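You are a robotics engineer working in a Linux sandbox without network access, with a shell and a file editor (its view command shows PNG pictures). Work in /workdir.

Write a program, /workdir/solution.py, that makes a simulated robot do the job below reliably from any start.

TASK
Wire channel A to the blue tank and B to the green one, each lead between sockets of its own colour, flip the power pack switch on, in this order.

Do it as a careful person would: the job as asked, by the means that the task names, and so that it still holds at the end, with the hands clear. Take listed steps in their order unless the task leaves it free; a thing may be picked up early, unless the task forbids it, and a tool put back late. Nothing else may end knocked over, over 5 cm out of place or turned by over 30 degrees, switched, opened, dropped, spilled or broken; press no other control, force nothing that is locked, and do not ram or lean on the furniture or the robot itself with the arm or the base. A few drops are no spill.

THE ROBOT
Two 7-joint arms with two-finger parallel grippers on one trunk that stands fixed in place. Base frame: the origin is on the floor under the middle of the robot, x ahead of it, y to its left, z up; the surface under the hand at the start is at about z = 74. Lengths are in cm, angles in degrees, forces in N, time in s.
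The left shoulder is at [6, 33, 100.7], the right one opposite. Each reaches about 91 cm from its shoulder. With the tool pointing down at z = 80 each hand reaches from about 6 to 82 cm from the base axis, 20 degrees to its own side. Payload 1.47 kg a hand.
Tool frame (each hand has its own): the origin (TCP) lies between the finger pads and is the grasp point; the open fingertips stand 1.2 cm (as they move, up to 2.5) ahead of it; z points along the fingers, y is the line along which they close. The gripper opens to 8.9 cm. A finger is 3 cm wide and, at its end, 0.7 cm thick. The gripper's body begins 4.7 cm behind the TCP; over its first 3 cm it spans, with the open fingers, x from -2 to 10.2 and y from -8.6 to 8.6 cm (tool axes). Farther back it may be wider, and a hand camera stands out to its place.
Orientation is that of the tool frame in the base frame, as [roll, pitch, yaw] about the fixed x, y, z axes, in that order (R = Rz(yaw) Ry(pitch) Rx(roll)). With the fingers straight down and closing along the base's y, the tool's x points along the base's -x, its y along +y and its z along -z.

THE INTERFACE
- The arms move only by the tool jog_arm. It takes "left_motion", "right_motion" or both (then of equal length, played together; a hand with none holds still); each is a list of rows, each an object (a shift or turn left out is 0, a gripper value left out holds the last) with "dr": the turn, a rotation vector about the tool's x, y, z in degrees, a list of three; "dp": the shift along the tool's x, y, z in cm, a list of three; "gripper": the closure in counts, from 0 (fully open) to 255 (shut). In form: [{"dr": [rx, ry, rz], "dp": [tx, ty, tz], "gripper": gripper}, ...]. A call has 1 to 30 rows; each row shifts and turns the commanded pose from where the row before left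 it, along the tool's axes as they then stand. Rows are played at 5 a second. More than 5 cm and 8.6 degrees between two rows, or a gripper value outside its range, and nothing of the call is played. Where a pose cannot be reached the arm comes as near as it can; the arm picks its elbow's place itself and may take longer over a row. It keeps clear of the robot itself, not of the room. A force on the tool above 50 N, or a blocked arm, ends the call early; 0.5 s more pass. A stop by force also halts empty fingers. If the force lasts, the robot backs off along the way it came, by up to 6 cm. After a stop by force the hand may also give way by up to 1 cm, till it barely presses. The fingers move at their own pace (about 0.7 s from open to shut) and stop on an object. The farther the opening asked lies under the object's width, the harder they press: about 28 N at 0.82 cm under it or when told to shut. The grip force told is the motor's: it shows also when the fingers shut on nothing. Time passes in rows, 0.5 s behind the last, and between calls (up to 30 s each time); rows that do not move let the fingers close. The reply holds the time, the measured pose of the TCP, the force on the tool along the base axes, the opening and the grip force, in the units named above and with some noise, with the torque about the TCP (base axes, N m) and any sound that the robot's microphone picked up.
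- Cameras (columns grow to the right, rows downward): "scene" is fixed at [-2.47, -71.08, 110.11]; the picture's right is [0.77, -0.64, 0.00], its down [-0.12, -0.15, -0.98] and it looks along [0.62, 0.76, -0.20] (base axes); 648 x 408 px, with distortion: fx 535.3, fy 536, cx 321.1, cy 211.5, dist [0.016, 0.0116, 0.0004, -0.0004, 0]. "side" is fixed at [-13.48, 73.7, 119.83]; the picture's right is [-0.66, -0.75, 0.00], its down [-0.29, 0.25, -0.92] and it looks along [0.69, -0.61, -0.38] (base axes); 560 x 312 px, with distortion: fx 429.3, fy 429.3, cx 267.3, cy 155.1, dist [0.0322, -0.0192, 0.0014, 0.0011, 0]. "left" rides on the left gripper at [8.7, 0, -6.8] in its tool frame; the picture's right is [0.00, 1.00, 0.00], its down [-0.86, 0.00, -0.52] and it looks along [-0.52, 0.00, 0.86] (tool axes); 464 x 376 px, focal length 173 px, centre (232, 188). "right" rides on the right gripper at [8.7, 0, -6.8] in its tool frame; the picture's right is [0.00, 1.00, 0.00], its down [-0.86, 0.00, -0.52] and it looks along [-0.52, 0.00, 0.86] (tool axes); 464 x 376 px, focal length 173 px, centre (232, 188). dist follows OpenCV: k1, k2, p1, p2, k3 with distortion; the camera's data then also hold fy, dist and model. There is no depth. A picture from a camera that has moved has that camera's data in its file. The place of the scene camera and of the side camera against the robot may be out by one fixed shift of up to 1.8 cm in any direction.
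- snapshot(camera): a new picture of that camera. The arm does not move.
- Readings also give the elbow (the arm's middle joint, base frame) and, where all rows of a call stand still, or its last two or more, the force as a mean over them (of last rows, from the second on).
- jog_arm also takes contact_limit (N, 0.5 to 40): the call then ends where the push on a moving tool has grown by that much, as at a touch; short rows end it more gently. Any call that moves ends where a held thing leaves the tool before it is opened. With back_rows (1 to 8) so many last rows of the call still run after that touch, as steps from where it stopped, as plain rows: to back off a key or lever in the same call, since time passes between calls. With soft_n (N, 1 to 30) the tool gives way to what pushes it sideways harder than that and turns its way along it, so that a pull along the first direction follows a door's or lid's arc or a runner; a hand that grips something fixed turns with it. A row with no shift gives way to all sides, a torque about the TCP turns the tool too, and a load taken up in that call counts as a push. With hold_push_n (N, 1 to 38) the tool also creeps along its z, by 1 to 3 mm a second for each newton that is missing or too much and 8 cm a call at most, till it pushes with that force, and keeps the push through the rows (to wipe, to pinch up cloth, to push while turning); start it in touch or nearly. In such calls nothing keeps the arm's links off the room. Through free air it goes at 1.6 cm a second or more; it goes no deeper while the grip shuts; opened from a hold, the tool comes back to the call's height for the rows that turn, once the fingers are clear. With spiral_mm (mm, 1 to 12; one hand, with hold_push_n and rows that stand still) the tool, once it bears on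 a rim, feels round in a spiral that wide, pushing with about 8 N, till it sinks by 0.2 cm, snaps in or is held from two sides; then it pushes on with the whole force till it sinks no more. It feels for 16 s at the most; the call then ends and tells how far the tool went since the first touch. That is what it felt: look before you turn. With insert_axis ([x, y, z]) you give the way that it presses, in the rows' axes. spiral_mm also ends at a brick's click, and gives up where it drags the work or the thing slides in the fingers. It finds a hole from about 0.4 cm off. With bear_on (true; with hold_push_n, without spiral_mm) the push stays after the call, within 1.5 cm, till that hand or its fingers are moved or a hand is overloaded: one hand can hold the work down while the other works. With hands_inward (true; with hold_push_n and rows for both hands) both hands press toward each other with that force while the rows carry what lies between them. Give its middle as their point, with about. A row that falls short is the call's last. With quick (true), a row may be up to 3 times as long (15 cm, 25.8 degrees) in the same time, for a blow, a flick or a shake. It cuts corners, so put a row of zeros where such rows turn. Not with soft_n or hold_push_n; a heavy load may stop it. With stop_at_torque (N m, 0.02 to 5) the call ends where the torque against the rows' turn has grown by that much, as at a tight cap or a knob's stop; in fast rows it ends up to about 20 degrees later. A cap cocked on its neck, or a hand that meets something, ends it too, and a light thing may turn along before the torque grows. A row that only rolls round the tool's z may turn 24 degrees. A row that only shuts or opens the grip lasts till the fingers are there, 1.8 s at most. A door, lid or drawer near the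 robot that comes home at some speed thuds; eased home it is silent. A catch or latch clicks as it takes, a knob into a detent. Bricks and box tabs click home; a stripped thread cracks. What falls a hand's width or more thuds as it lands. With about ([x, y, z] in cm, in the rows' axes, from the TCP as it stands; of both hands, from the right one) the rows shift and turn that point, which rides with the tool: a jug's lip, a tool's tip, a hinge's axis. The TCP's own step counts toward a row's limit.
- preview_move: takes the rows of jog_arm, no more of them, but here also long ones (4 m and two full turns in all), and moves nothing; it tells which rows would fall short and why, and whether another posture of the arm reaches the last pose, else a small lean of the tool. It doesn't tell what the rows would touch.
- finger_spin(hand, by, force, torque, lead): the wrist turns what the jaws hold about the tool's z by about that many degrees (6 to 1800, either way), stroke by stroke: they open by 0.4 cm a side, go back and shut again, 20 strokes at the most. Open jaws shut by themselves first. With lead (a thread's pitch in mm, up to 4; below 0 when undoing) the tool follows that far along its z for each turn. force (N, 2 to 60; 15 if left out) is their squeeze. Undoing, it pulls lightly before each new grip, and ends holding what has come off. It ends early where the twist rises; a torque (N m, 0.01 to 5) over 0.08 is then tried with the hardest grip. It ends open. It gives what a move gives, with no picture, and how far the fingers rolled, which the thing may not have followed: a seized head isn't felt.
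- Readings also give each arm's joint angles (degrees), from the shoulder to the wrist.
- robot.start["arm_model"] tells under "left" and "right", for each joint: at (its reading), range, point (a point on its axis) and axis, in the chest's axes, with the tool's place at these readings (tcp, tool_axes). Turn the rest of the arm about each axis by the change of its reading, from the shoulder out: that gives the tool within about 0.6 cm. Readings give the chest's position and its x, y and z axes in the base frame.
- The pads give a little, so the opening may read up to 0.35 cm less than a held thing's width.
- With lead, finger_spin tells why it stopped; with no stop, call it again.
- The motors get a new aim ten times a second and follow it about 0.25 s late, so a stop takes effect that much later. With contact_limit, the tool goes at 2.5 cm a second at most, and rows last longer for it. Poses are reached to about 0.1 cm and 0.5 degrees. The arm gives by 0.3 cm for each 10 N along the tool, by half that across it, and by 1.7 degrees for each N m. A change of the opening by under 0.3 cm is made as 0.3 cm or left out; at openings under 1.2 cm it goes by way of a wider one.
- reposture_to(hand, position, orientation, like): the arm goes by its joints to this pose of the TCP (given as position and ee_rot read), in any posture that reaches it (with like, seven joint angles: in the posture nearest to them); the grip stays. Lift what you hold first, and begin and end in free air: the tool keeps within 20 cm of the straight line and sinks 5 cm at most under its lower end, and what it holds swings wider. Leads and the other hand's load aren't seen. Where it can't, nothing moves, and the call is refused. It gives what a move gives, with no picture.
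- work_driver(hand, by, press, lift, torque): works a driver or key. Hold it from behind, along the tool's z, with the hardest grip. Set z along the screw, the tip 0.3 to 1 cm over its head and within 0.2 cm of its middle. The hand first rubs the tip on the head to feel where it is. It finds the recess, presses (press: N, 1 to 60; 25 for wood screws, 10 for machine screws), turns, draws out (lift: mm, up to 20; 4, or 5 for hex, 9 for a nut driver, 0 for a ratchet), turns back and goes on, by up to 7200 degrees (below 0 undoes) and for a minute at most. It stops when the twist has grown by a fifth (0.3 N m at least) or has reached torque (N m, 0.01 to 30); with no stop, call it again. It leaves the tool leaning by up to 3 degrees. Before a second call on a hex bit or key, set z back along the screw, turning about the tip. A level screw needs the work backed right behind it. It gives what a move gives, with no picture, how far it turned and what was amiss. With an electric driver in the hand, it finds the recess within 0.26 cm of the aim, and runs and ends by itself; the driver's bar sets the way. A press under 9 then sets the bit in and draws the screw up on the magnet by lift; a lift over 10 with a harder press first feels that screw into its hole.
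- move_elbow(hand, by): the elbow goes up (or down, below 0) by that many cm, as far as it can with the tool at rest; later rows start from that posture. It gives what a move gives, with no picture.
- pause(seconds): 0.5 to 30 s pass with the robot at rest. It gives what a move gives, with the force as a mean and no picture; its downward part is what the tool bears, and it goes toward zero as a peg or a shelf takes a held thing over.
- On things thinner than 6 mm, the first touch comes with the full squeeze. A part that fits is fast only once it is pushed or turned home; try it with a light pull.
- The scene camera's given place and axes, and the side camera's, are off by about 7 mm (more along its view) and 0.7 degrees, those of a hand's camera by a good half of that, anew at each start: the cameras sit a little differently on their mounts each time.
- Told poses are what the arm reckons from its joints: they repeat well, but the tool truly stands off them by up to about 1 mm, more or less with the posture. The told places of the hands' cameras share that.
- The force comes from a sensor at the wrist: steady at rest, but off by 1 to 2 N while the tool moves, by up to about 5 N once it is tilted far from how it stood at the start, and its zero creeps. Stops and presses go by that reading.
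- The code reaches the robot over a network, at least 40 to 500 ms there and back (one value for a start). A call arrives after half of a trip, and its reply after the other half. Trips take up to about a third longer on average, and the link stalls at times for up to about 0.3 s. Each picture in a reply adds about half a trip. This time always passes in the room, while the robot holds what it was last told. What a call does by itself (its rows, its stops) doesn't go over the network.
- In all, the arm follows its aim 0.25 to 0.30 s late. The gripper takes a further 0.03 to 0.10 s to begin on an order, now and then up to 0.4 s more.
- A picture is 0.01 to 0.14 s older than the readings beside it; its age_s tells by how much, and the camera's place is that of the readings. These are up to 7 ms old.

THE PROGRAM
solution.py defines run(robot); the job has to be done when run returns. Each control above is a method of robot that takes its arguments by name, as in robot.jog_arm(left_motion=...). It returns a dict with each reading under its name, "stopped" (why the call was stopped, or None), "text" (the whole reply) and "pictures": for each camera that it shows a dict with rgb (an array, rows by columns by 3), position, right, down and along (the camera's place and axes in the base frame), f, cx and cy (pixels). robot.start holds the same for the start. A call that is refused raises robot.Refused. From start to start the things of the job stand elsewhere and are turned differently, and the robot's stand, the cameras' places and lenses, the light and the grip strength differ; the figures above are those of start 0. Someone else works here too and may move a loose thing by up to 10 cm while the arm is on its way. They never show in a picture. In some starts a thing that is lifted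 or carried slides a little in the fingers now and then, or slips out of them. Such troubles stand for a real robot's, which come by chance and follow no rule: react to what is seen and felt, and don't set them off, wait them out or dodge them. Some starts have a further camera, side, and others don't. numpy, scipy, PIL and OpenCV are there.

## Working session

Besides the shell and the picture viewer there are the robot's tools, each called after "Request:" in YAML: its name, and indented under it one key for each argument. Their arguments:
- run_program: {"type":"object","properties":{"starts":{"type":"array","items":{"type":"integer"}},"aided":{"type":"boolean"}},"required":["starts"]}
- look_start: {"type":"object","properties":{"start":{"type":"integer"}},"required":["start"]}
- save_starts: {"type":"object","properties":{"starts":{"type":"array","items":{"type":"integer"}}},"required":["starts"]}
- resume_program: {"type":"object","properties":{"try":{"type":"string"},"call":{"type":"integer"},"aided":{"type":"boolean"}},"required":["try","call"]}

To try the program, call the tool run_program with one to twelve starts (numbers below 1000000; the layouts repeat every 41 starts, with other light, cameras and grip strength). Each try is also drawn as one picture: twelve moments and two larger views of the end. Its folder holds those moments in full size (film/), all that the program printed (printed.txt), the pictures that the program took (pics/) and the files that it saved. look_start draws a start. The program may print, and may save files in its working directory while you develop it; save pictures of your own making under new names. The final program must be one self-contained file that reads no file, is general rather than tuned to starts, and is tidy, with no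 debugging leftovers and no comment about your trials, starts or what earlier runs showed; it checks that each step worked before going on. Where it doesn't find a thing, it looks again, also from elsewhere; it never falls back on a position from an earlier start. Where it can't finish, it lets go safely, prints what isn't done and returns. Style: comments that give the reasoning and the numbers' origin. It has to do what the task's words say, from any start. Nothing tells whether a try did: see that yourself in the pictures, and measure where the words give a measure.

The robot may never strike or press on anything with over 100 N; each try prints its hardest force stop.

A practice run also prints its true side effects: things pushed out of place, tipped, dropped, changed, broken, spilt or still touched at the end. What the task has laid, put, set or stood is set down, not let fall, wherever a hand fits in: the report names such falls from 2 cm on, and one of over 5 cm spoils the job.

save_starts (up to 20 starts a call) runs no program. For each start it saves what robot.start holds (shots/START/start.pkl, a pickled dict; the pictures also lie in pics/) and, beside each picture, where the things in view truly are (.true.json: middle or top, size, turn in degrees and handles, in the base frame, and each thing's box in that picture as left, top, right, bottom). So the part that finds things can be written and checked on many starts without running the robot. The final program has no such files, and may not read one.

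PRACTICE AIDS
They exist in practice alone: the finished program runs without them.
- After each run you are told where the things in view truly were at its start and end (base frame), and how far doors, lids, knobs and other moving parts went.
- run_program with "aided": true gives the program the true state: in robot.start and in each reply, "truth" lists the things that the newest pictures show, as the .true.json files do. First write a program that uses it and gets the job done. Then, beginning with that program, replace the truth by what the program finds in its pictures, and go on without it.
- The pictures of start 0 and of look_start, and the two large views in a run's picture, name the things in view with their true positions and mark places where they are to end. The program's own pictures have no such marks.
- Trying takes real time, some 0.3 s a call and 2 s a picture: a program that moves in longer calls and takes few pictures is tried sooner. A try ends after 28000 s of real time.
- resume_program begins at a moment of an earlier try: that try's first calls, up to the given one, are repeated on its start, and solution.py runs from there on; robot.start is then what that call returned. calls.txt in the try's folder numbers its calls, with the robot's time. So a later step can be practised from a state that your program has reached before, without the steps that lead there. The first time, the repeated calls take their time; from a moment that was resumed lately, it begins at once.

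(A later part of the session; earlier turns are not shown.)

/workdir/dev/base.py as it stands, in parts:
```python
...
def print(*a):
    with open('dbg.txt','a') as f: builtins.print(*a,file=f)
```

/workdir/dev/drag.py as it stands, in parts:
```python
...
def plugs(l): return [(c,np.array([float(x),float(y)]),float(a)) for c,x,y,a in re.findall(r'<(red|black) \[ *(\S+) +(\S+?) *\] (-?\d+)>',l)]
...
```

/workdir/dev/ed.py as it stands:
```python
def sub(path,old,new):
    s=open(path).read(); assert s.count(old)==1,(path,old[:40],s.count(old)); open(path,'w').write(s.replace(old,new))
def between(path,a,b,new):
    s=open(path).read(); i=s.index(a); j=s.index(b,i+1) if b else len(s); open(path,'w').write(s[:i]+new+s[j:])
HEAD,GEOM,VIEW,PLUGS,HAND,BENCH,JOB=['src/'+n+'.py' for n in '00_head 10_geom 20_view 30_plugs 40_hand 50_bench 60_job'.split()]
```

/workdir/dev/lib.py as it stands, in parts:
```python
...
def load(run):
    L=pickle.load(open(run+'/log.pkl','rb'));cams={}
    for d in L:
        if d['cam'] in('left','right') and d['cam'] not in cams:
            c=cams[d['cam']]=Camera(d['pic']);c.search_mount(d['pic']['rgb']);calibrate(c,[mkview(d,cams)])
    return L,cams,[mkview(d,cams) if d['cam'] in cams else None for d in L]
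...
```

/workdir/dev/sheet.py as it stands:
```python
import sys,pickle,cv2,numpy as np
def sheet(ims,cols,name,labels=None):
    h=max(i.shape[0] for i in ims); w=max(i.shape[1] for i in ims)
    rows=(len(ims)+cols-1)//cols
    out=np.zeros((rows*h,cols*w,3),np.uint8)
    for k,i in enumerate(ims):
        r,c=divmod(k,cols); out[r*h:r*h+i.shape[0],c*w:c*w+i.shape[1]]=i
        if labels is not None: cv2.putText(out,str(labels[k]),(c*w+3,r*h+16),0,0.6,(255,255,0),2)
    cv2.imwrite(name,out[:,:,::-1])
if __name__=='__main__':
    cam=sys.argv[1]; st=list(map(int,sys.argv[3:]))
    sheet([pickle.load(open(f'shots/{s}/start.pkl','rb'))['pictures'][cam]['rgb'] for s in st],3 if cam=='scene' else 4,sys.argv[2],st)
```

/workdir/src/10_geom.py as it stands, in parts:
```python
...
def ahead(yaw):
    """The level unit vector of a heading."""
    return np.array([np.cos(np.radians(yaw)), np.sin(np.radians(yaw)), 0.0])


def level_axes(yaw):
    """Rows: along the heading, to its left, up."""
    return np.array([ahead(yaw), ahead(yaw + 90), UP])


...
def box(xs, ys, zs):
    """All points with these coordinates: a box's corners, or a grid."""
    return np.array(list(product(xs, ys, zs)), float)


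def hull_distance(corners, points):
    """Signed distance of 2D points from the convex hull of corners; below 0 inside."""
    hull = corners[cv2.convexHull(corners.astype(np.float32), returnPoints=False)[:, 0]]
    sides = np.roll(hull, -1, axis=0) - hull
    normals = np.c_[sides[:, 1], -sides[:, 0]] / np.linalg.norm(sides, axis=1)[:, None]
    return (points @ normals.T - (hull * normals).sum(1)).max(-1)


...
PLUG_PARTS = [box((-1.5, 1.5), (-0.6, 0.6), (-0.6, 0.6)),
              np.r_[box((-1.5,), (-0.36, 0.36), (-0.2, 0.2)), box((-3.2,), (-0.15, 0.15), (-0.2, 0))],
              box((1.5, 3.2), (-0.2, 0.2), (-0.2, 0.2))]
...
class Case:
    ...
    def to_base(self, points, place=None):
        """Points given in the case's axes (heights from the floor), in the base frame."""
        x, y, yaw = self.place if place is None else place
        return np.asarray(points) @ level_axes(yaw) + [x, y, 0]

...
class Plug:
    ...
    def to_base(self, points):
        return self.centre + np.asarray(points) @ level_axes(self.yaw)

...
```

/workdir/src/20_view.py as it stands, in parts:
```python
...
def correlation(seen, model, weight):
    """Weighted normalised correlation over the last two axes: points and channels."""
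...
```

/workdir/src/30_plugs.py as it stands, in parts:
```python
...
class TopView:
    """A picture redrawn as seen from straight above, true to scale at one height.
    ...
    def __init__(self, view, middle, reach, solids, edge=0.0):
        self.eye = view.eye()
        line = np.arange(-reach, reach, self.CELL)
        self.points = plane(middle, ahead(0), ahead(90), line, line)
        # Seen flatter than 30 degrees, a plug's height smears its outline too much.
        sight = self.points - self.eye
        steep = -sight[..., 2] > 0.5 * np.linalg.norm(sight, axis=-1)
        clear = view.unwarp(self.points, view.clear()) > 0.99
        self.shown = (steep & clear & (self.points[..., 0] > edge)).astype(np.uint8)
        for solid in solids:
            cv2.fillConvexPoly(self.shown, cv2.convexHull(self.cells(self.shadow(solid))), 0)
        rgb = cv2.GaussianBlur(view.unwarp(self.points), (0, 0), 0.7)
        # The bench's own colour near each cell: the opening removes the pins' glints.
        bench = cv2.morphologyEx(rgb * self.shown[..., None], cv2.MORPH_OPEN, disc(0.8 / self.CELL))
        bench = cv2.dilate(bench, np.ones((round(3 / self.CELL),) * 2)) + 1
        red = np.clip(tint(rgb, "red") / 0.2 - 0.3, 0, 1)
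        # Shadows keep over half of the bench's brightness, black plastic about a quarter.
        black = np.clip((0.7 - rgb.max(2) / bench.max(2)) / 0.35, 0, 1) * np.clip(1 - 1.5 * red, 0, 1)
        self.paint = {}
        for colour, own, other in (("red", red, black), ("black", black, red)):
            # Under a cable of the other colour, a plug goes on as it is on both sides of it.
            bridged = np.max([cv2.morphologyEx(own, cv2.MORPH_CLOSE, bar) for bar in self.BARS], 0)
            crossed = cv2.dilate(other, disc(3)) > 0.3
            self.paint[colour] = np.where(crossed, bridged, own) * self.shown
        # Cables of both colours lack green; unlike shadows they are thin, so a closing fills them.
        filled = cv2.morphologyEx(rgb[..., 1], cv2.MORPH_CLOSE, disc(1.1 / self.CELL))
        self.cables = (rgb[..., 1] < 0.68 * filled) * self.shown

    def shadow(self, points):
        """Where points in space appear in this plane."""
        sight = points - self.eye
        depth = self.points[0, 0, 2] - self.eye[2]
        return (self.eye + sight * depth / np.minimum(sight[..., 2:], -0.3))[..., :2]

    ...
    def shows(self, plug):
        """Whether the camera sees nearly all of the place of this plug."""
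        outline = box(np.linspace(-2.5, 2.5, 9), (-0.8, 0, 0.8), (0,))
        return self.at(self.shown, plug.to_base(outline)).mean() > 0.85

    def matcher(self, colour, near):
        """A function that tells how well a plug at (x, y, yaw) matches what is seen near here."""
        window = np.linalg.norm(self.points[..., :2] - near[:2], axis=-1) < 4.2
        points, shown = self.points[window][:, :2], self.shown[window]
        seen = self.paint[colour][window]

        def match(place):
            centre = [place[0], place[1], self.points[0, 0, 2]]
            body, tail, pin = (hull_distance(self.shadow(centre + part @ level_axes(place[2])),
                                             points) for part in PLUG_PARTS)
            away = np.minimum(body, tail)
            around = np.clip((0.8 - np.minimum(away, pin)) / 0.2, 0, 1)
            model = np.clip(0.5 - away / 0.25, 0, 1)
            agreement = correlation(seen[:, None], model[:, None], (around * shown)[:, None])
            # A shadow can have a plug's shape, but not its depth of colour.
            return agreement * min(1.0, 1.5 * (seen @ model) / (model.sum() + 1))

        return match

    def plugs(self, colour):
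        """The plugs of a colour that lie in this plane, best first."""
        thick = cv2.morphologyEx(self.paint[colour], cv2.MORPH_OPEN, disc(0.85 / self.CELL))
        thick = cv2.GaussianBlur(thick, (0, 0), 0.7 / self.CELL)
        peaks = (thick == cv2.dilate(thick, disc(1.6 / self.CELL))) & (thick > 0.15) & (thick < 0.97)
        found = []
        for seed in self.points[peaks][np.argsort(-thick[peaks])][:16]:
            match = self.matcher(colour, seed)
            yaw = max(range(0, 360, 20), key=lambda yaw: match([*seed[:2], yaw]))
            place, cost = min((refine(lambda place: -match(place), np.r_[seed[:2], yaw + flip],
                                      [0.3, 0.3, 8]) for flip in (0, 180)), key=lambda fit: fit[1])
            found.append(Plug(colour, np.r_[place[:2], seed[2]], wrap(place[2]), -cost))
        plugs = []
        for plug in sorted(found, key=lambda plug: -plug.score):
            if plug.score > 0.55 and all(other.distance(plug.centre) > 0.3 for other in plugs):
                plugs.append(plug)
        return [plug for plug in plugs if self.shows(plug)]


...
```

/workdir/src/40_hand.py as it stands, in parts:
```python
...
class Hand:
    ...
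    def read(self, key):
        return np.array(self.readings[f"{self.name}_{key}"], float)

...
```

```bash
cd /workdir && cat src/50_bench.py src/55_insert.py
```

```text
# ---------------------------------------------------------------- what is known of the bench

class Bench:
    """The places of the things, kept up to date by looking, and the plans that follow from them."""

    def __init__(self):
        self.pack = Case("pack", (18.0, 21.0, 9.2))
        self.pack.sockets = [Socket(self.pack, *socket) for socket in PACK_SOCKETS]
        self.tanks = [Case(name, (12.2, 21.4, 9.4)) for name in ("blue", "green")]
        for tank in self.tanks:
            tank.sockets = [Socket(tank, tank.name, *socket) for socket in TANK_SOCKETS]
        self.cases = [self.pack] + self.tanks
        self.edge = None        # x of the bench's near edge
        self.loose = []         # the plugs that are in no socket
        self.tops = []          # the latest views of the bench, newest first
        self.drags = []         # the poses from which a drag was tried, so that none is repeated

    def find_cases(self, views, cases):
        """Place these cases anew. Tells whether all of them were found."""
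        places = [(find_pack if case is self.pack else find_tank)(case, views) for case in cases]
        for case, place in zip(cases, places):
            if place is not None:
                case.place = place
        return all(place is not None for place in places)

    def top_view(self, view, held=()):
        solids = [*held, *(case.corners(margin=0.3) for case in self.cases)]
        solids += [socket.seated().to_base(1.4 * PLUG_PARTS[0])
                   for case in self.cases for socket in case.sockets if socket.plug]
        eye = view.eye()
        top = TopView(view, np.r_[eye[:2], PLUG_Z], min(1.6 * (eye[2] - TABLE), 45), solids,
                      self.edge + 0.3)
        self.tops = [top] + self.tops[:11]
        return top

    def observe(self, hand, grip=None):
        """Look from where the hand is, past any plug in it. Returns the loose plugs seen."""
        held = [grip.to_base(1.4 * part, hand.pose()) for part in PLUG_PARTS if grip]
        lying = [plug for plug in self.loose if not (grip and plug is grip.plug)]
        return follow(lying, self.top_view(hand.look(), held))

    def clutter(self, points, fresh=1):
        """1 where a cable lay at the last sight or in one of so many fresh views, or if unseen."""
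        taken = np.ones(points.shape[:-1])
        for top in reversed(self.tops):
            taken = np.where(top.at(top.shown, points), top.at(top.cables, points), taken)
        return np.max([taken, *(top.at(top.cables, points) for top in self.tops[:fresh])], axis=0)

    def room(self, points, cable=0.0):
        """Distance from the nearest case."""
        return np.min([case.distance(points, cable) for case in self.cases], axis=0)

    def clearance(self, pose, opening, plug):
        """How near a hand comes to anything but this plug, on its way down to a pose."""
        tcp, axes = tool_frame(pose)
        points = tcp + hand_points(opening) @ axes.T
        return min([self.room(np.r_[points, points + 3 * UP], STIFF).min()]
                   + [other.distance(points).min() for other in self.loose if other is not plug])

    def plan_order(self, joints):
        """Joints in the order that lays leads over the fewest loose plugs, the tank's first.

        The plugs lie before the pack, where mostly a lead from the pack comes near them.
        Other things being equal, a plug near a case goes before a lead can fence it in.
        """
        def cost(order):
            return sum(np.clip(5.5 - leeway(plug, [plug.centre], order)[0], 0, 1)
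                       - turn * self.room(plug.centre) / 100 for turn, (plug, _) in enumerate(order))

        return min((sorted(order, key=lambda joint: joint[1].case is self.pack)
                    for order in permutations(joints)), key=cost)

    def plan_grip(self, plug, fresh):
        """The best grip on a plug that touches nothing else, or None."""
        options = []
        for opening, along in product((3.0, 2.0), (-0.25, 1.0, 2.0, 3.2, -1.8, -3.2)):
            # Where the fingers come down and shut, less the plug's own shadow.
            sides = np.arange(1.3, opening / 2 + 1.0, 0.12)
            swept = box(along + np.arange(-1.7, 1.8, 0.12), np.r_[sides, -sides], (0,))
            cables = self.clutter(plug.to_base(swept), fresh).mean()
            gap = 0.42 if cables > 0.02 else 0.12       # over the bench, and over a cable
            for tilt, lean in product((TILT, 0, 20, 30), (0, 10, -10, 16, -16)):
                slope, roll = np.sin(np.radians([tilt, abs(lean)]))
                height = gap + FINGER_HALF * slope + (opening / 2 + 0.75) * roll
                # How far the higher finger reaches down the plug's side, where it does most.
                bite = BODY_WIDTH - height - 0.6 * roll + min(along + 1.1, 1.1) * slope
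                pose = make_pose(plug.to_base([along, 0, height - BODY_WIDTH / 2]), plug.yaw, tilt, lean)
                square = (along, tilt, lean, gap) == (-0.25, TILT, 0, 0.12)
                cost = 4 * cables + abs(along) / 10 + tilt / 200 - opening / 50 - bite - square
                if bite > 0.2:
                    options.append((cost, Grip(plug, pose, opening, square)))
        options.sort(key=lambda option: option[0])
        return next((grip for _, grip in options
                     if self.clearance(grip.pose, grip.opening, plug) > 0.45), None)

    def plan_drag(self, plug):
        """A pose with the flat of the shut fingertips on a plug, and a way into the open."""
        def clear(pose):
            return min(self.clearance(pose, 0.0, plug), 0.8)

        options = []
        # The tips hold a plug only a little better than the bench does: at 10 degrees they slip.
        for along, offset, yaw, tilt in product((0, -1, 1), (0, -0.7, 0.7, -1.4, 1.4),
                                                range(0, 360, 20), (0, -4, 4)):
            tips = plug.to_base([along, 0, BODY_WIDTH / 2]) + offset * ahead(yaw)
            pose = make_pose(tips, yaw, tilt)
            tried = sum(np.linalg.norm(tips - old[:3]) < 0.8 for old in self.drags)
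            awkward = (abs(along) + abs(offset) + abs(tilt) / 2) / 12
            options.append((tried / 2 + awkward - clear(pose), pose))
        pose = min(options, key=lambda option: option[0])[1]
        self.drags.append(pose)

        def gain(way):
            spot = plug.centre + way
            gaps = [other.distance(spot) for other in self.loose if other is not plug]
            swept = plane(plug.centre, ahead(plug.yaw), way,
                          np.arange(-1.5, 3.2, 0.1), np.arange(0.1, 1.5, 0.02))
            return (np.minimum([*gaps, spot[0] - self.edge], 6).sum()
                    + min(self.room(spot + 4 * UP, STIFF), 9) - 40 * self.clutter(swept).mean()
                    + 4 * min(clear(shifted(pose, way / parts)) for parts in (1, 2, 4)))

        return pose, max((5 * ahead(yaw) for yaw in range(0, 360, 20)), key=gain)

    def free_spot(self, plug, near, yaw, joints):
        """A bare place for a plug near a point, with room for the hand and clear of coming leads."""
        line = np.arange(-20, 21)
        spots = box(near[0] + line, near[1] + line, (PLUG_Z,))
        spots = spots[spots[:, 0] > min(self.edge + 5, near[0] + 15)]
        patch = box(np.arange(-4, 4.6, 0.25), np.arange(-3.25, 3.3, 0.25), (0,)) @ level_axes(yaw)
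        room = self.room(spots + 4 * UP, STIFF / 2)
        crowding = sum(np.maximum(3.5 - other.distance(spots + along * ahead(yaw)), 0)
                       for other in self.loose if other is not plug for along in (-10, -6, -2.5, 2.5))
        stretch = np.linalg.norm(spots - plug.partner.centre, axis=1) - 1.8 * HALF_LEAD
        # In cm of detour: a cable across the patch counts 15, a cm too few of room 5 or 10.
        cost = (300 * self.clutter(spots[:, None] + patch).mean(1) + 5 * np.maximum(11 - room, 0)
                + 10 * (crowding + np.maximum(stretch, 0) + 10 * np.maximum(6 - room, 0)
                        + np.maximum(6.5 - leeway(plug, spots, joints), 0))
                + np.linalg.norm(spots[:, :2] - near[:2], axis=1))
        return spots[cost.argmin()]

    def gaps(self, poses, grip):
        """How near a hand and the plug in it come to the cases, all along a way."""
        boot = [-BODY_LENGTH / 2 - BOOT_LENGTH, 0, 0]
        points = np.r_[hand_points(1.6), grip.to_tool([*PLUG_PARTS[0], boot])]
        return np.array([self.room(tcp + points @ axes.T).min()
                         for tcp, axes in map(tool_frame, sweep(poses, 1.5, 12))])

    def risk(self, poses, grip):
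        """A cost for a way that grows steeply as the gaps shrink under 1.5 cm."""
        return np.sum(np.maximum(1.5 - self.gaps(poses, grip), 0) ** 3)

    def plan_route(self, grip, start, goal):
        """Poses that carry a plug to a goal low over the bench, bending away from the cases."""
        start, end = raised(start, max(start[2], CARRY)), raised(goal, max(goal[2], CARRY))

        def route(back):
            bends = [shifted(pose, [-back, 0, 0]) for pose in (start, end) if back]
            return [start, *bends, end]

        back = min((0, 2, 4, 7, 10, 14), key=lambda back: back / 50 + self.risk(route(back), grip))
        return route(back) + [goal]

    def plan_approach(self, grip, socket):
        """The offset from which to look at a socket and go toward it, and the hand's lean.

        Where another case or its plugs are in the way, the hand comes in higher or from
        the side, and rolls about the pin, which is round.
        """
        def cost(option):
            offset, lean = option
            way = [grip.facing(socket, stage, lean)
                   for stage in (offset, [-CLOSE, 0, offset[2]], [-CLOSE, 0, 0])]
            return self.risk(way, grip) + abs(offset[1]) / 30 + offset[2] / 8 + abs(lean) / 60

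        offsets = box((-STAND_OFF,), (0, 2.5, -2.5, 5, -5, 7.5, -7.5), (0.5, 2.2))
        return min(product(offsets, (0, 15, -15, 30, -30)), key=cost)


# ---------------------------------------------------------------- pushing a plug home

class Insertion:
    """A held plug on its way into a socket, by feel.

    pin is its tip from the socket's mouth, load the force on it and twist the torque
    about it (N cm). Their axes: inward, to the left across the jaws, and up between them.
    """
    BIND = 20.0     # more twist than friction gives: the pin bears on both sides of the hole

    def __init__(self, hand, grip, socket):
        self.hand, self.grip, self.socket = hand, grip, socket
        self.home = False
        self.zero = self.frame = self.pin = self.load = self.twist = None

    def sense(self, tare=False):
        tcp, axes = self.hand.frame()
        wrench = np.array([self.hand.read("contact_force"), 100 * self.hand.read("moment")])
        if tare:
            self.zero = wrench
        force, torque = wrench - self.zero
        arm = axes @ self.grip.to_tool(PIN_TIP)
        self.frame = Rotation.from_euler("ZX", self.hand.pose()[3:5], degrees=True).as_matrix()
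        self.pin, self.load, self.twist = np.array(
            [tcp + arm - self.socket.mouth(), force, torque - np.cross(arm, force)]) @ self.frame

    def step(self, inward, turn=(0, 0), bear=0.0):
        """Go inward and turn about the pin (nose down, nose left), giving way sideways.

        The pin keeps bearing down with half the push, and bear N more: that holds a light
        tank on its feet, which would slide at about 13 N.
        """
        axes, count = self.hand.frame()[1], int(abs(inward) / 3) + 1
        shift = np.r_[inward, GIVE[1:] * (self.load[1:] + [0, self.load[0] / 2 - bear])]
        row = {"dp": (self.frame @ shift @ axes / count).tolist(),
               "dr": (self.frame[:, 1:] @ turn @ axes / count).tolist()}
        self.hand.play([row] * count, about=self.grip.to_tool(PIN_TIP - [0.45, 0, 0]).tolist())
        self.sense()
        self.home |= self.pin[0] > 1 and "snap" in self.hand.readings["heard"]

    def find_hole(self):
        """Try the place that was seen, then places round it. Tells whether the pin is in."""
        hand, lean = self.hand, self.hand.pose()[4]
        # The jaws fix the plug sideways, so a miss most likely means that it has tipped in them.
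        for left, dip in ((0, 0), (0, 4.5), (0, -4.5), (0, 9), (0.2, 0), (-0.2, 0), (0, 12), (0, -9)):
            before = self.grip.facing(self.socket, [-CLOSE, left, 0], lean)
            before[5] -= dip
            if not (hand.move(before, contact_limit=TUG) and hand.holds()):
                break
            if not hand.nudge(before[:3] + 0.45 * ahead(before[3]) - hand.pose()[:3],
                              contact_limit=TUG):
                break
            self.sense(tare=True)
            if self.enter():
                return True
            self.draw_out()
        return False

    def enter(self):
        """Go half way in by small steps. Tells whether the pin is in the hole."""
        height = self.pin[2]
        # The hole is free for 0.3 cm; from there on its springs rub with 4 to 8 N.
        for _ in range(13):
            depth, push = self.pin[0], -self.load[0]
            if depth > 0.8 or (depth > 0.6 and push > 10) or (depth < 0.28 and push > 6.5):
                break
            if push < 10:
                self.step(0.22)
            else:       # wedged in the mouth: a plug that made the hand give way down points up
                self.step(0, (np.sign(height - self.pin[2]), 0))
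        return self.pin[0] > 0.6

    def centre(self, way):
        """Turn the pin one way till it binds, then back to the middle of its play.

        The play is about 2 degrees each way, and a pin at its end jams under the push.
        Beyond it the pads twist by a degree for each 25 N cm.
        """
        for _ in range(10):
            self.step(0, way)
            against = -self.twist[1:] @ way
            if against > self.BIND:
                break
        self.step(0, -np.multiply(way, min(1.7 + against / 25, 4) if against > self.BIND else 8))

    def push(self):
        """Push the pin on from half way, harder each time, till the plug snaps in."""
        for force, bear in ((22, 0), (26, 2), (30, 4)):
            if bear:
                self.centre((0, 1))     # a tank that slid has also turned
            self.centre((1, 0))
            # In one go the plug has no time to creep in the jaws.
            rest = max(PIN_LENGTH - self.pin[0], 0.5)
            self.step(rest + GIVE[0] * (force + self.load[0]), bear=bear)
            self.step(0.9 * GIVE[0] * self.load[0])
            if self.home:
                return

    def draw_out(self):
        """Come back to before the socket. Tells whether the pin came free."""
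        self.step(GIVE[0] * self.load[0] - CLOSE - self.pin[0])
        return self.load[0] < 4

    def run(self):
        """Tells whether the plug is home. If not, it is in the hand and out of the socket."""
        if not self.find_hole():
            return False
        for _ in range(3):
            self.push()
            if self.home or self.draw_out():
                return self.home
            self.step(GIVE[0] * self.load[0])
        raise Trouble(f"a plug sticks half way in at {self.socket.name}")
```

```bash
cd /workdir && cat src/60_job.py; cat dev/mk.sh dev/wrap.py dev/faults.py dev/s.sh
```

```text
# ---------------------------------------------------------------- the job

class Job:
    def __init__(self, robot):
        readings = dict(robot.start)
        self.hands = [Hand(robot, readings, name) for name in ("left", "right")]
        self.bench = Bench()
        self.leads = {}         # for each colour, the left and the right lead's two plugs

    # ------------------------------------------------------------ looking

    def survey(self):
        """Calibrate the cameras; find the cases, the bench's edge and the four leads."""
        bench, views = self.bench, []

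        def look_from(x, y, z, yaw, tilt, middle=0.0):
            for hand in self.hands:
                hand.travel(make_pose([x, middle + y * hand.side, z], yaw * hand.side, tilt))
                views.append(hand.look())

        for hand in self.hands:
            views.append(hand.look())
            hand.camera.search_mount(views[-1].rgb)
            calibrate(hand.camera, views[-1:])
        # With the camera toward the robot, a hand looks at the cases' fronts.
        for x, y, z in ((50, 20, 96), (58, 28, 98), (42, 16, 100), (44, 34, 104)):
            look_from(x, y, z, -180, -15)
            if bench.find_cases(views[-2:], [case for case in bench.cases if case.place is None]):
                break
        else:
            raise Trouble("the power pack and both tanks were not found")
        x, middle, _ = bench.pack.place
        look_from(x - 14, 24, 92, -120, TILT, middle)
        for hand in self.hands:
            calibrate(hand.camera, [v for v in views if v.camera is hand.camera], bench.cases)

        limit = min(case.corners()[:, 0].min() for case in bench.cases) - 5
        for back, y in ((20, 22), (10, 32), (24, 34), (12, 20)):
            bench.edge = bench.edge or find_edge(views[:2], limit) or find_edge(views[-2:], limit)
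            if bench.edge:
                tops = [bench.top_view(view) for view in views[-6:]]
                plugs = {colour: count_plugs(tops, colour)[:4] for colour in ("black", "red")}
                bench.loose = plugs["black"] + plugs["red"]
                if len(bench.loose) == 8:
                    self.leads = {colour: pair_up(plugs[colour]) for colour in plugs}
                    return
            look_from(x - back, y, 94, -90, 25, middle)
        raise Trouble("the four leads were not found")

    def find_case_again(self, hand, case):
        """Look afresh for a case that is not where it was."""
        hand.rise()
        hand.grip(WIDE)
        for back, left in ((10, 0), (18, 8), (18, -8), (4, 0)):
            hand.travel(make_pose(case.to_base([-back, left, 96]), 180, -15))
            view = hand.look()
            if self.bench.find_cases([view], [case]):
                any(align(view, socket) for socket in case.sockets if not socket.plug)
                return
        raise Trouble(f"the {case.name} case was not found again")

    def find_plug(self, hand, plug):
        """Look at a plug from above where it was last seen, then from round about."""
        # With the fingers 5 cm back, the camera is nearly plumb over the plug.
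        for forward, left, turn, up in ((-5, 0, 0, 0), (3, 0, 0, 4), (0, 0, 60, 8), (8, 0, 0, 14),
                                        (-10, 10, -40, 14), (-10, -10, 40, 14), (-22, 0, 0, 14)):
            tips = plug.centre + np.array([forward, left, 0]) @ level_axes(plug.yaw)
            hand.travel(raised(make_pose(tips, plug.yaw + turn), HIGH + up))
            if plug in self.bench.observe(hand):
                return
        raise Trouble(f"a {plug.colour} plug was not found again")

    # ------------------------------------------------------------ handling plugs

    def take(self, hand, plug, square=False):
        """Take a plug off the bench. Returns the grip, or None if the hand is still empty.

        A plug that allows no grip, or no square one if that is asked for, is only dragged.
        """
        bench = self.bench
        hand.rise()
        hand.grip(3.0)
        self.find_plug(hand, plug)
        first, seen = bench.plan_grip(plug, 1), plug.centre
        if first is None or (square and not first.square):
            self.drag_out(hand, plug)
            return None
        # A second look from close by gives the place to a millimetre.
        above = shifted(first.pose, 5 * UP)
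        if not (hand.travel(raised(above)) and hand.move(above) and plug in bench.observe(hand)):
            return None
        grip = bench.plan_grip(plug, 2)
        if grip is None or np.linalg.norm(plug.centre - seen) > 2:
            return None
        hand.grip(grip.opening)
        if hand.move(shifted(grip.pose, 2.5 * UP), contact_limit=8):
            hand.nudge(grip.pose[:3] - hand.pose()[:3], 0.4, contact_limit=5)
        if hand.pose()[2] < grip.pose[2] + 0.6:
            hand.grip(0)
        if not hand.holds():
            hand.grip(3.0)
            self.find_plug(hand, plug)
            self.drag_out(hand, plug)       # where it lies, the same grip would fail again
            return None
        tcp, axes = hand.frame()
        grip.pose, grip.axes = hand.pose(), level_axes(hand.pose()[3]) @ axes
        grip.centre = (plug.centre - tcp) @ axes * [1, 0, 1]    # the jaws centre and align it
        grip.square &= abs(hand.read("opening") - BODY_WIDTH) < 0.1       # else a cable is caught too
        hand.nudge(0.3 * UP)        # off the bench, so that guarded moves start unloaded
        if grip.centre[0] > 1.2:    # held behind a cable that crosses it: draw it out from under
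            hand.nudge(-4 * ahead(plug.yaw), contact_limit=TUG)
        return grip

    def drag_out(self, hand, plug):
        """Draw a plug that the jaws can't get round into the open, under the fingertips."""
        pose, way = self.bench.plan_drag(plug)
        hand.grip(0)
        if hand.travel(raised(pose)) and hand.move(shifted(pose, 0.8 * UP), contact_limit=8):
            hand.nudge(-1.3 * UP, 0.15, contact_limit=3)
            hand.nudge(-0.22 * UP)      # the arm gives 0.03 cm a newton: a press of 7 N
            hand.nudge(way, 0.25, contact_limit=12)
            hand.nudge(UP)

    def carry(self, hand, grip, goal):
        """Carry a plug, stopping if its lead catches. Tells whether it arrived in the hand."""
        route = self.bench.plan_route(grip, hand.pose(), goal)
        return hand.holds() and hand.move(*route, contact_limit=TUG) and hand.holds()

    def set_down(self, hand, grip, joints=()):
        """Lay a held plug on a bare place, or where the hand is if it can't get there."""
        plug, yaw = grip.plug, hand.pose()[3]
        pose = np.r_[grip.pose[:3] + 0.1 * UP, yaw, grip.pose[4:]]
        spot = grip.to_base([0, 0, 0], hand.pose())
        # Carrying the plug drags its lead about, so the place is looked at again from above it.
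        for looks in range(4):
            near, spot = spot, self.bench.free_spot(plug, spot, yaw, joints)
            pose[:2] += (spot - grip.to_base([0, 0, 0], pose))[:2]
            if looks and np.linalg.norm(spot - near) < 1.5:
                break
            # Coming down forward, the plug lands ahead of its own cable.
            if not self.carry(hand, grip, raised(shifted(pose, -3 * ahead(yaw)), CARRY)):
                pose = raised(hand.pose(), pose[2])
                break
            self.bench.observe(hand, grip)
        if hand.holds():
            hand.move(pose, contact_limit=TUG)
        plug.centre = np.r_[grip.to_base([0, 0, 0], hand.pose())[:2], PLUG_Z]
        plug.yaw, plug.missed = hand.pose()[3], 1       # its lead may still throw it aside
        hand.release(grip.opening)

    def aim(self, hand, grip, socket):
        """Carry a held plug to just before a socket, and see exactly where both are.

        Tells whether the plug is ready to go in; None if the case may have been moved.
        """
        offset, lean = self.bench.plan_approach(grip, socket)
        if not self.carry(hand, grip, grip.facing(socket, offset, lean)):
            return None if hand.holds() else False
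        view = hand.look()
        if not align(view, socket):
            return None
        slide = slide_in_hand(view, grip)
        if not hand.move(grip.facing(socket, [-CLOSE, 0, offset[2]], lean), contact_limit=TUG):
            return False
        if slide is None:       # something dark lay behind the plug
            slide = slide_in_hand(hand.look(), grip)
        if slide is None or abs(slide) > 0.35:
            return False
        grip.centre = grip.to_tool([slide, 0, 0])
        return hand.holds()

    def plug_in(self, hand, grip, socket):
        """One try at getting a held plug home in a socket. It ends with an empty hand."""
        plug = grip.plug
        ready = grip.square and self.aim(hand, grip, socket)
        if ready and Insertion(hand, grip, socket).run():
            hand.release(2.2)
            socket.plug, plug.centre, plug.yaw = plug, socket.seated().centre, socket.case.place[2]
            self.bench.loose.remove(plug)
            self.check(hand, [socket])
            return
        # A fresh grip from the flat bench puts a crooked or shifted plug right.
        self.set_down(hand, grip)
        if ready is None:
            self.find_case_again(hand, socket.case)

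    def check(self, hand, sockets):
        """Look at plugs in one case from above; one that is not home counts as loose again."""
        case = sockets[0].case
        middle = np.mean([socket.left for socket in sockets])
        for back, left in ((11, 0), (15, 3), (13, -3)):
            hand.travel(make_pose(case.to_base([-back, middle + left, HIGH]), case.place[2]))
            view = hand.look()
            sockets = [socket for socket in sockets if not is_seated(view, socket)]
            if not sockets:
                return
            self.find_case_again(hand, case)
        for socket in sockets:
            plug, socket.plug = socket.plug, None
            plug.centre, plug.yaw = case.to_base([-5, socket.left, PLUG_Z]), case.place[2]
            self.bench.loose.append(plug)

    def make_way(self, hand, joints):
        """Move the plugs that the first joint's lead would lie on to where none of them will."""
        for plug in self.bench.loose:
            for _ in range(3):
                # The fingers need 2.5 cm round a plug, and a lead's lie is known to 2 cm.
                if leeway(plug, [plug.centre], joints[:1])[0] < 4.5:
                    grip = self.take(hand, plug)
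                    if grip:
                        self.set_down(hand, grip, joints)

    def fill(self, hand, plug, socket):
        """Get a plug home. One that lies badly is lifted aside and dragged aside by turns."""
        for attempt in range(12):
            if grip := self.take(hand, plug, square=attempt % 2 == 1):
                self.plug_in(hand, grip, socket)
            if socket.plug:
                return
        raise Trouble(f"the {socket.colour} plug would not go home at {socket.name}")

    # ------------------------------------------------------------ the steps

    def wire(self, channel, tank):
        """Join a channel to a tank with the two leads on the tank's side, by the hand there."""
        side = int(tank.place[1] < self.bench.pack.place[1])
        hand = self.hands[side]
        self.hands[1 - side].park()
        outlets = [socket for socket in self.bench.pack.sockets if socket.name == channel]
        joints = []
        for colour, leads in self.leads.items():
            # Taken to the tank, the end nearer the robot leaves the other one where it lies;
            # the far end would lever it toward the bench's edge.
            ends = sorted(leads[side], key=lambda plug: plug.centre[0])
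            joints += zip(ends, [s for s in tank.sockets + outlets if s.colour == colour])
        for _ in range(3):
            while rest := self.bench.plan_order([joint for joint in joints if not joint[1].plug]):
                self.make_way(hand, rest)
                self.fill(hand, *rest[0])
            self.check(hand, outlets)
            self.check(hand, tank.sockets)
            if all(socket.plug for _, socket in joints):
                return
        raise Trouble("a plug keeps coming out")

    def switch_on(self):
        """Press the rocker's rear end, marked I, down with the heel of the shut fingertips."""
        pack, tilt = self.bench.pack, 25
        hand = min(self.hands, key=lambda hand: abs(hand.pose()[1] - pack.place[1]))
        heel = FINGER_HALF * np.array([np.cos(np.radians(tilt)), 0, np.sin(np.radians(tilt))])
        for _ in range(3):
            hand.grip(0)
            pose = make_pose(pack.to_base(heel + [ROCKER_BACK + 1.2, 0, ROCKER_Z + 1]),
                             pack.place[2], tilt)
            if hand.travel(raised(pose, HIGH + 1)) and hand.move(pose, contact_limit=5):
                zero, clicked = hand.read("contact_force"), False
                for _ in range(15):
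                    going = hand.nudge(-0.2 * UP)
                    clicked = "click" in hand.readings["heard"]
                    if clicked or not going or (hand.read("contact_force") - zero)[2] > 38:
                        break
                # That end stands 0.35 cm over the rocker's middle when off, under it when on.
                down = hand.pose()[2] - heel[2] < ROCKER_Z + 0.15
                hand.move(raised(pose, HIGH + 1))
                if clicked and down:
                    return
            self.find_case_again(hand, pack)
        raise Trouble("the rocker did not click over")

    def let_go(self):
        """Lay down whatever a hand still holds, and take both hands away."""
        for hand in self.hands:
            with suppress(hand.robot.Refused):
                if hand.holds():
                    hand.move(raised(hand.pose(), PLUG_Z), contact_limit=TUG)
                hand.grip(3.0)
                hand.park()


def run(robot):
    job = Job(robot)
    blue, green = job.bench.tanks
    steps = [("finding the things", job.survey),
             ("wiring channel A to the blue tank", lambda: job.wire("A", blue)),
             ("wiring channel B to the green tank", lambda: job.wire("B", green)),
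             ("switching the power pack on", job.switch_on)]
    try:
        while steps:
            steps[0][1]()
            print("Done:", steps.pop(0)[0])
    except (Trouble, robot.Refused) as trouble:
        print(f"Stopped: {trouble}. Not done:", ", ".join(name for name, _ in steps))
    job.let_go()
cd /workdir; cat src/*.py > solution.py; [ "$1" = final ] || cat dev/wrap.py >> solution.py; python -m py_compile solution.py; wc -l solution.py

# ---- dev wrapper
import pickle as _pk, time as _tm, traceback as _tb, builtins as _bi
np.set_printoptions(precision=2,suppress=True,linewidth=220)
def dbg(*a):
    with open('dbg.txt','a') as f: _bi.print(*a,file=f)
class _Spy:
    def __init__(s,r): s._r=r; s.start=r.start; s.Refused=r.Refused; s.log=[]; s.last=dict(r.start); s.n=0; s.t0=_tm.time()
    def __getattr__(s,name):
        def f(**k):
            L=getattr(s._r,name)(**k); s.n+=1
            who='/'.join(x.name for x in _tb.extract_stack()[-6:-1] if x.name not in('play','look','run','_run','<listcomp>','<module>','main','g'))
            if name=='snapshot':
                c=k['camera'];d={a:v for a,v in s.last.items() if a not in('pictures','text','arm_model')}
                d.update({a:v for a,v in L.items() if a!='pictures'});d['pic']=L['pictures'][c];d['cam']=c;d['tag']=who.split('/')[-1]
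                s.log.append(d);dbg('#%d'%s.n,'SNAP',len(s.log)-1,c,who)
            elif name!='preview_move':
                s.last.update(L);h=k.get('hand') or ('left' if 'left_motion' in k else 'right')
                if not (who.split('/')[-1] in('nudge','step') and not L['stopped']): dbg('#%d'%s.n,'t%.0f/%.0f'%(L['time_s'],_tm.time()-s.t0),name[:3],h[0],who,L[h+'_position'],L[h+'_ee_rot'],'F',L[h+'_contact_force'],'op',L[h+'_opening'],np.round(L[h+'_joint angles']).astype(int),L['stopped'] or '',L.get('heard',''))
            return L
        return f
_run=run
def run(robot):
    global SPY
    SPY=_Spy(robot)
    try: _run(SPY)
    except Exception: dbg(_tb.format_exc()); raise
    finally: _pk.dump(SPY.log,open('log.pkl','wb'))
def _sh(x):
    if isinstance(x,Plug): return f'<{x.colour} {x.centre[:2].round(2)} {x.yaw:.0f}>'
    if isinstance(x,Socket): return f'<{x.name} {x.colour} {x.case.place}>'
    if isinstance(x,Case): return f'<{x.name} {x.place}>'
    if isinstance(x,Grip): return f'<grip {x.pose} {x.opening} {x.square} {x.centre}>'
    if isinstance(x,(list,tuple)): return '['+' '.join(filter(None,map(_sh,x)))+']'
    if isinstance(x,(float,np.floating)): return '%.2f'%x
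    if x is None or isinstance(x,(bool,np.bool_,str,int,np.ndarray)): return str(x)
    return ''
def _trace(owner,name,pre=False):
    f=globals()[name] if owner is None else getattr(owner,name)
    def g(*a,**k):
        if pre: dbg('>>',name,_sh(a))
        r=f(*a,**k);dbg('==',name,'' if pre else _sh(a),'->',_sh(r));return r
    if owner is None: globals()[name]=g
    else: setattr(owner,name,g)
if 'Job' in globals():
    for _n in('take','set_down','drag_out','find_case_again','fill','make_way'):_trace(Job,_n,True)
    for _o,_n in((None,'is_seated'),(Bench,'observe'),(Bench,'plan_grip'),(Bench,'plan_drag'),(Bench,'free_spot'),(Bench,'plan_approach'),(Bench,'plan_route'),(Bench,'find_cases'),(None,'align'),(None,'slide_in_hand'),(Bench,'plan_order'),(None,'pair_up'),(None,'find_edge')):_trace(_o,_n)
    _trace(Insertion,'run',True);_trace(Insertion,'draw_out')
    _nudge=Hand.nudge
    def nudge(s,shift,*a,**k):
        r=_nudge(s,shift,*a,**k);dbg('  .%d'%SPY.n,s.pose(),'F',s.read('contact_force'),s.readings['heard']);return r
    Hand.nudge=nudge
    _step=Insertion.step
    def step(s,inward,turn=(0,0),bear=0.):
        _step(s,inward,turn,bear);dbg('  .%d'%SPY.n,_tb.sys._getframe(1).f_code.co_name,'pin',s.pin,'F',s.load.round(1),'M',s.twist.round(0),s.hand.pose()[3:].round(1),'g',s.hand.read('grip_force'),'in %.2f'%inward,np.round(turn,1),s.hand.readings['heard'])
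    Insertion.step=step
    _look=Hand.look
    def look(s):
        v=_look(s)
        if s.holds():
            for t in SPY.log[-1].get('truth') or []:
                if 'plug' in t['name'] and np.linalg.norm(t['centre']-s.pose()[:3])<3: dbg('   true in hand',(t['centre']-.35*ahead(s.pose()[3])-v.tcp)@v.axes,t['tilt'])
        return v
    Hand.look=look

_survey=Job.survey
def survey(s):
    _survey(s);b=s.bench
    if abs(b.pack.place[1]+5.6)<1: Job.carry=_carry;return
    rng=np.random.default_rng(int(b.pack.place[0]*10))
    b.tanks[0].place+=[9,0,0];b.tanks[1].place+=np.r_[9*ahead(rng.uniform(0,360))[:2],10]
    for c in s.leads.values():
        for lead in c:
            d=rng.uniform(6,10)*ahead(rng.uniform(0,360));dbg('FAULT lead',_sh(lead),d)
            for p in lead:p.centre=p.centre+d
Job.survey=survey
_carry=Job.carry;_nc=[0]
def carry(s,hand,grip,goal):
    _nc[0]+=1
    if _nc[0] in(5,10,15):
        r=s.bench.plan_route(grip,hand.pose(),goal);a=r[0].copy();g=goal.copy();g[3]=hand.within_wrist(g[3])
        hand.move(a,a+(g-a)*{5:.5,10:1,15:.8}[_nc[0]],contact_limit=5);hand.grip(3);hand.grip(0);dbg('FAULT drop');return False
    return _carry(s,hand,grip,goal)
Job.carry=carry
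python dev/sum.py "$@" | sed -E 's/\[p[^]]* ok\]/OK/g; s/<#[0-9]+ drag_out.nudge.nudge stopped in row [0-9] [^>]*>//g; s/stopped in row/stop/g' | grep -vE '^ #[0-9]+  [A-Z]+ [A-Z]+: T s[-0-9.]+ OK( $|.*click)' | grep -v "Done: switching" | cut -c1-520
```

```bash
cd /workdir && cat dev/det.py; cat dev/ed.py; cat dev/along.py; cat dev/bias.py; cat dev/pics.py; ls runs | tail -40; nproc
```

```text
exec(open('/workdir/dev/lib.py').read())
from multiprocessing import Pool
cv2.setNumThreads(1)
def one(run):
    L,cams,V=load(run);b=Bench();out=[]
    b.edge=float([l.split()[-1] for l in open(run+'/dbg.txt') if l.startswith('== find_edge') and 'None' not in l][0])
    for i,(d,v) in enumerate(zip(L,V)):
        tr=d.get('truth') or []
        for c in b.cases:
            try: p=trueplace(c.name,tr)
            except KeyError: p=None
            if p is not None: c.place=p
        if d['tag']!='observe' or any(c.place is None for c in b.cases): continue
        P=[t for t in tr if 'plug' in t['name']]
        for c in b.cases:
            for s in c.sockets:
                if any(np.linalg.norm(t['centre']-s.seated().centre)<1.5 for t in P): s.plug=1
        top=b.top_view(v)
        for col in('red','black'):
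            T=[np.array(c) for c in {tuple(t['centre']) for t in P if t['name'].startswith(col)}];F=top.plugs(col)
            for t in T:
                if t[2]<76 and all(top.shows(Plug(col,t+.7*ahead(y),y)) for y in range(0,360,45)):
                    f=[p for p in F if np.linalg.norm((p.centre-t)[:2])<1.3]
                    out.append(('hit' if f else 'miss',run[5:],i,col,round(f[0].score,2) if f else 0,round(np.linalg.norm(t-v.eye()))))
            for p in F:
                if all(np.linalg.norm((p.centre-t)[:2])>1.3 for t in T): out.append(('false',run[5:],i,col,round(p.score,2),round(np.linalg.norm(p.centre-v.eye()))))
    return out
if __name__=='__main__':
    runs=sorted(sum((glob.glob('runs/'+a+'*') for a in sys.argv[1:]),[]))
    R=sum(Pool(4).map(one,runs),[])
    H=[r[4] for r in R if r[0]=='hit'];print(len(H),np.percentile(H,[1,5,25,50]))
    for k in('miss','false'):
        X=[r for r in R if r[0]==k];print(k,len(X),' '.join('%s:%d%s/%.2f/%d'%(r[1].replace('_start','s'),r[2],r[3][0],r[4],r[5]) for r in X[:70]))
def sub(path,old,new):
    s=open(path).read(); assert s.count(old)==1,(path,old[:40],s.count(old)); open(path,'w').write(s.replace(old,new))
def between(path,a,b,new):
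    s=open(path).read(); i=s.index(a); j=s.index(b,i+1) if b else len(s); open(path,'w').write(s[:i]+new+s[j:])
HEAD,GEOM,VIEW,PLUGS,HAND,BENCH,JOB=['src/'+n+'.py' for n in '00_head 10_geom 20_view 30_plugs 40_hand 50_bench 60_job'.split()]
exec(open('/workdir/dev/lib.py').read())
import re
from multiprocessing import Pool
def collect(run):
    T=open(run+'/dbg.txt').read();L,cams,V=load(run);o=[]
    for m in re.finditer(r'SNAP (\d+) \w+ \S*take/observe\n[^\n]*\n== plan_grip \[<(\w+) \[(.*?)\] (\S+)> 2\][^\n]*True None>\n(?:(?!>> |SNAP \d+ \w+ \S*observe)[\s\S])*?== slide[^\n]*-> (-?\d\S+)',T):
        v=V[int(m.group(1))];c=np.r_[np.array(m.group(3).split(),float),PLUG_Z]
        o.append((run[5:].replace('_start','s')+'i'+m.group(1),v,Plug(m.group(2),c,float(m.group(4))),float(m.group(5))))
    return o
if __name__=='__main__':
    with Pool(4) as P: D=sum(P.map(collect,sorted(glob.glob('runs/02[4578]_*'))),[])
    pickle.dump(D,open('/tmp/along.pkl','wb'));print(len(D))
    for c in('black','red'): s=np.array([d[3] for d in D if d[2].colour==c]);print(c,s.mean(),s.std(),np.percentile(s,[0,5,50,95,100]))
    ims=[];lab=[];D.sort(key=lambda d:d[3])
    for n,v,p,s in D[:9]+D[-3:]:
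        top=TopView(v,p.centre,7,[]);P=plane(p.centre,ahead(p.yaw-90),-ahead(p.yaw),np.arange(-2,2,.04),np.arange(-4,4,.04))
        a=np.ascontiguousarray(np.hstack([v.unwarp(P),np.repeat(255-255*top.at(top.paint[p.colour],P)[...,None],3,2)]).astype(np.uint8))
        for x in(0,100): cv2.rectangle(a,(x+35,62),(x+65,138),(0,200,0),1)
        ims.append(a);lab.append('%s %.2f'%(n,s))
    sheet(ims,6,'view/a.png',lab)
import re,glob,sys,numpy as np
A=[]
for run in sorted(sum((glob.glob('runs/'+a+'*') for a in sys.argv[1:]),[])):
    T=open(run+'/dbg.txt').read();o=[]
    for m in re.finditer(r'== align \[<(\w+) (\w+)[^\n]*True\n== slide[^\n]*-> (\S+)\n[^\n]*\n>> run(.*?)== run',T,re.S):
        R=[(l.split()[1],[np.array(x.split(),float) for x in re.findall(r'\[(.*?)\]',l)[:4]]) for l in m.group(4).split('\n') if ' pin ' in l]
        c=[v[0][1:]+.02*v[1][1:] for w,v in R if w=='centre'][:8];e=[v for w,v in R if w=='enter'][:2]
        tl=[v[3][2] for w,v in R if w=='centre'][-1]
        o.append([*np.mean(c,0),*np.mean([v[0][1:] for v in e],0),tl,m.group(1) in 'AB',m.group(2)=='red',m.group(1) in('B','green')])
    if not o: continue
    o=np.array(o);A+=list(o);print(run[5:].ljust(12),'z',(o[:,1]*100).round().astype(int),'y',(o[:,0]*100).round().astype(int))
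A=np.array(A);np.set_printoptions(precision=3,suppress=True)
for n,k in(('tank',A[:,5]==0),('pack',A[:,5]==1),('black',A[:,6]==0),('red',A[:,6]==1),('left',A[:,7]==0),('right',A[:,7]==1)):print(n,A[k,:5].mean(0),A[k,:5].std(0))
print(np.corrcoef(A[:,1],A[:,4])[0,1])
import sys,pickle,cv2,re
sys.path.insert(0,'/workdir/dev')
from sheet import sheet
ims=[];lab=[];sc=float(sys.argv[1])
def idx(r,a,b): return [(int(m.group(2)),m.group(1)) for m in re.finditer(r'#(\d+) SNAP (\d+)',open('runs/'+r+'/dbg.txt').read()) if a<=int(m.group(1))<=b]
for spec in sys.argv[3:]:
    r,a,b=spec.split(':');L=pickle.load(open('runs/'+r+'/log.pkl','rb'))
    for i,n in idx(r,int(a),int(b)): ims.append(cv2.resize(L[i]['pic']['rgb'][:335],None,fx=sc,fy=sc,interpolation=cv2.INTER_CUBIC if sc>1 else cv2.INTER_AREA));lab.append('s%s i%d #%s'%(r[9:],i,n))
sheet(ims,int(sys.argv[2]),'view/a.png',lab)
017_start6
017_start8
018_start0
019_start6
020_start4
021_start0
022_start0
022_start3
023_start0
023_start1
023_start3
023_start8
024_start0
024_start1
024_start3
024_start5
024_start7
024_start8
025_start11
025_start12
025_start14
025_start15
025_start16
025_start18
025_start19
025_start9
026_start16
027_start16
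027_start19
027_start43
027_start45
027_start47
027_start51
027_start54
027_start58
027_start9
028_start51
028_start83
028_start86
028_start96
2
```

```bash
cd /workdir && cat > /tmp/e.py <<'EOF'
exec(open('dev/ed.py').read())
sub(PLUGS,'''        self.cables = (rgb[..., 1] < 0.68 * filled) * self.shown
''','''        self.cables = (rgb[..., 1] < 0.68 * filled) * self.shown
        self.light = np.log(rgb[..., 1] + 20)
''')
between(PLUGS,'''    def matcher(self, colour, near):''','''    def plugs(self, colour):''','''    def outlines(self, place, points):
        """Distances of points in this plane from a plug at (x, y, yaw): its plastic, its pin."""
        centre, axes = [place[0], place[1], self.points[0, 0, 2]], level_axes(place[2])
        body, tail, pin = (hull_distance(self.shadow(centre + part @ axes), points[:, :2])
                           for part in PLUG_PARTS)
        return np.minimum(body, tail), pin

    def window(self, near, layer):
        """The points round a plug's place, whether they are shown, and a layer's values there."""
        inside = np.linalg.norm(self.points[..., :2] - near[:2], axis=-1) < 4.2
        return self.points[inside], self.shown[inside], layer[inside]

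    def matcher(self, colour, near):
        """A function that tells how well a plug at (x, y, yaw) matches what is seen near here."""
        points, shown, seen = self.window(near, self.paint[colour])

        def match(place):
            away, pin = self.outlines(place, points)
            around = np.clip((0.8 - np.minimum(away, pin)) / 0.2, 0, 1)
            model = np.clip(0.5 - away / 0.25, 0, 1)
            agreement = correlation(seen[:, None], model[:, None], (around * shown)[:, None])
            # A shadow can have a plug's shape, but not its depth of colour.
            return agreement * min(1.0, 1.5 * (seen @ model) / (model.sum() + 1))

        return match

    def settle(self, plug):
        """Slide a plug along itself to its sharpest outline: gloss and shade mislead the paint."""
        points, shown, light = self.window(plug.centre, self.light)

        def contrast(centre):
            away = self.outlines([*centre[:2], plug.yaw], points)[0]
            return np.cov(away, light, aweights=np.exp(-(away / 0.31) ** 2) * shown)[0, 1]

        plug.centre = max(plug.to_base(box(np.arange(-0.8, 0.81, 0.05), (0,), (0,))), key=contrast)
        return plug

''')
sub(PLUGS,"        return [plug for plug in plugs if self.shows(plug)]","        return [self.settle(plug) for plug in plugs if self.shows(plug)]")
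EOF
python /tmp/e.py && sh dev/mk.sh && cat dev/lib.py && cat > /tmp/t.py <<'EOF'
exec(open('/workdir/dev/lib.py').read())
D=pickle.load(open('/tmp/along.pkl','rb'))
o={'red':[],'black':[]}
for n,v,p,s in D:
    top=TopView(v,p.centre,7,[]);c=p.centre.copy();top.settle(p)
    o[p.colour].append((s,s-(p.centre-c)@ahead(p.yaw)))
for c in o:
    a=np.array(o[c]);print(c,len(a),a.mean(0),a.std(0),np.percentile(a,[0,5,50,95,100],axis=0).T)
EOF
python /tmp/t.py
```

```text
1543 solution.py
import glob,pickle,json,time,sys,os
exec(''.join(open(f).read() for f in sorted(glob.glob('/workdir/src/*.py'))))
sys.path.insert(0,'/workdir/dev')
from sheet import sheet
np.set_printoptions(precision=2,suppress=True,linewidth=200)
def mkview(d,cams):
    h=d['cam'];return View(cams[h],d['pic']['rgb'],np.array(d[h+'_position']),Rotation.from_euler('xyz',d[h+'_ee_rot'],degrees=True).as_matrix(),d[h+'_opening'])
def load(run):
    L=pickle.load(open(run+'/log.pkl','rb'));cams={}
    for d in L:
        if d['cam'] in('left','right') and d['cam'] not in cams:
            c=cams[d['cam']]=Camera(d['pic']);c.search_mount(d['pic']['rgb']);calibrate(c,[mkview(d,cams)])
    return L,cams,[mkview(d,cams) if d['cam'] in cams else None for d in L]
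def mkcases():
    C=[Case('blue',(12.2,21.4,9.4)),Case('pack',(18,21,9.2)),Case('green',(12.2,21.4,9.4))]
    for c in C[::2]: c.sockets=[Socket(c,c.name,'black',6),Socket(c,c.name,'red',-6)]
    c=C[1];c.sockets=[Socket(c,n,k,l) for n,k,l in(('A','black',7.1),('A','red',2.9),('B','black',-2.9),('B','red',-7.1))]
    return C
def trueplace(name,tr):
    T={t['name']:t for t in tr}
    if name=='pack':
        t=T['power pack switch'];yaw=np.degrees(np.arctan2(-t['axis'][0],t['axis'][1]));return np.r_[(t['centre']-2.3*ahead(yaw))[:2],yaw]
    t=T.get(name+' blotting tank')
    return np.r_[(t['centre']-6.1*ahead(t['yaw']+90))[:2],t['yaw']+90] if t else None
def trueplugs(tr):
    ends=[np.array(q) for t in tr if 'corners' in t for q in t['corners']];out=[]
    for t in tr:
        if 'plug' in t['name'] and ends:
            c=np.array(t['centre']);e=min(ends,key=lambda q:abs(np.linalg.norm(q-c)-2.65));u=(c-e)/np.linalg.norm(c-e)
            ok=abs(np.linalg.norm(c-e)-2.65)<0.2
            out.append(Plug(t['name'].split()[0],c-0.35*u*ok,np.degrees(np.arctan2(u[1],u[0])) if ok else np.nan))
    return out
red 98 [0.11 0.03] [0.06 0.07] [[ 0.02  0.04  0.1   0.18  0.54]
 [-0.22 -0.07  0.03  0.11  0.44]]
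black 103 [-0.03  0.02] [0.14 0.08] [[-0.48 -0.28  0.    0.14  0.44]
 [-0.14 -0.08  0.02  0.15  0.39]]
```

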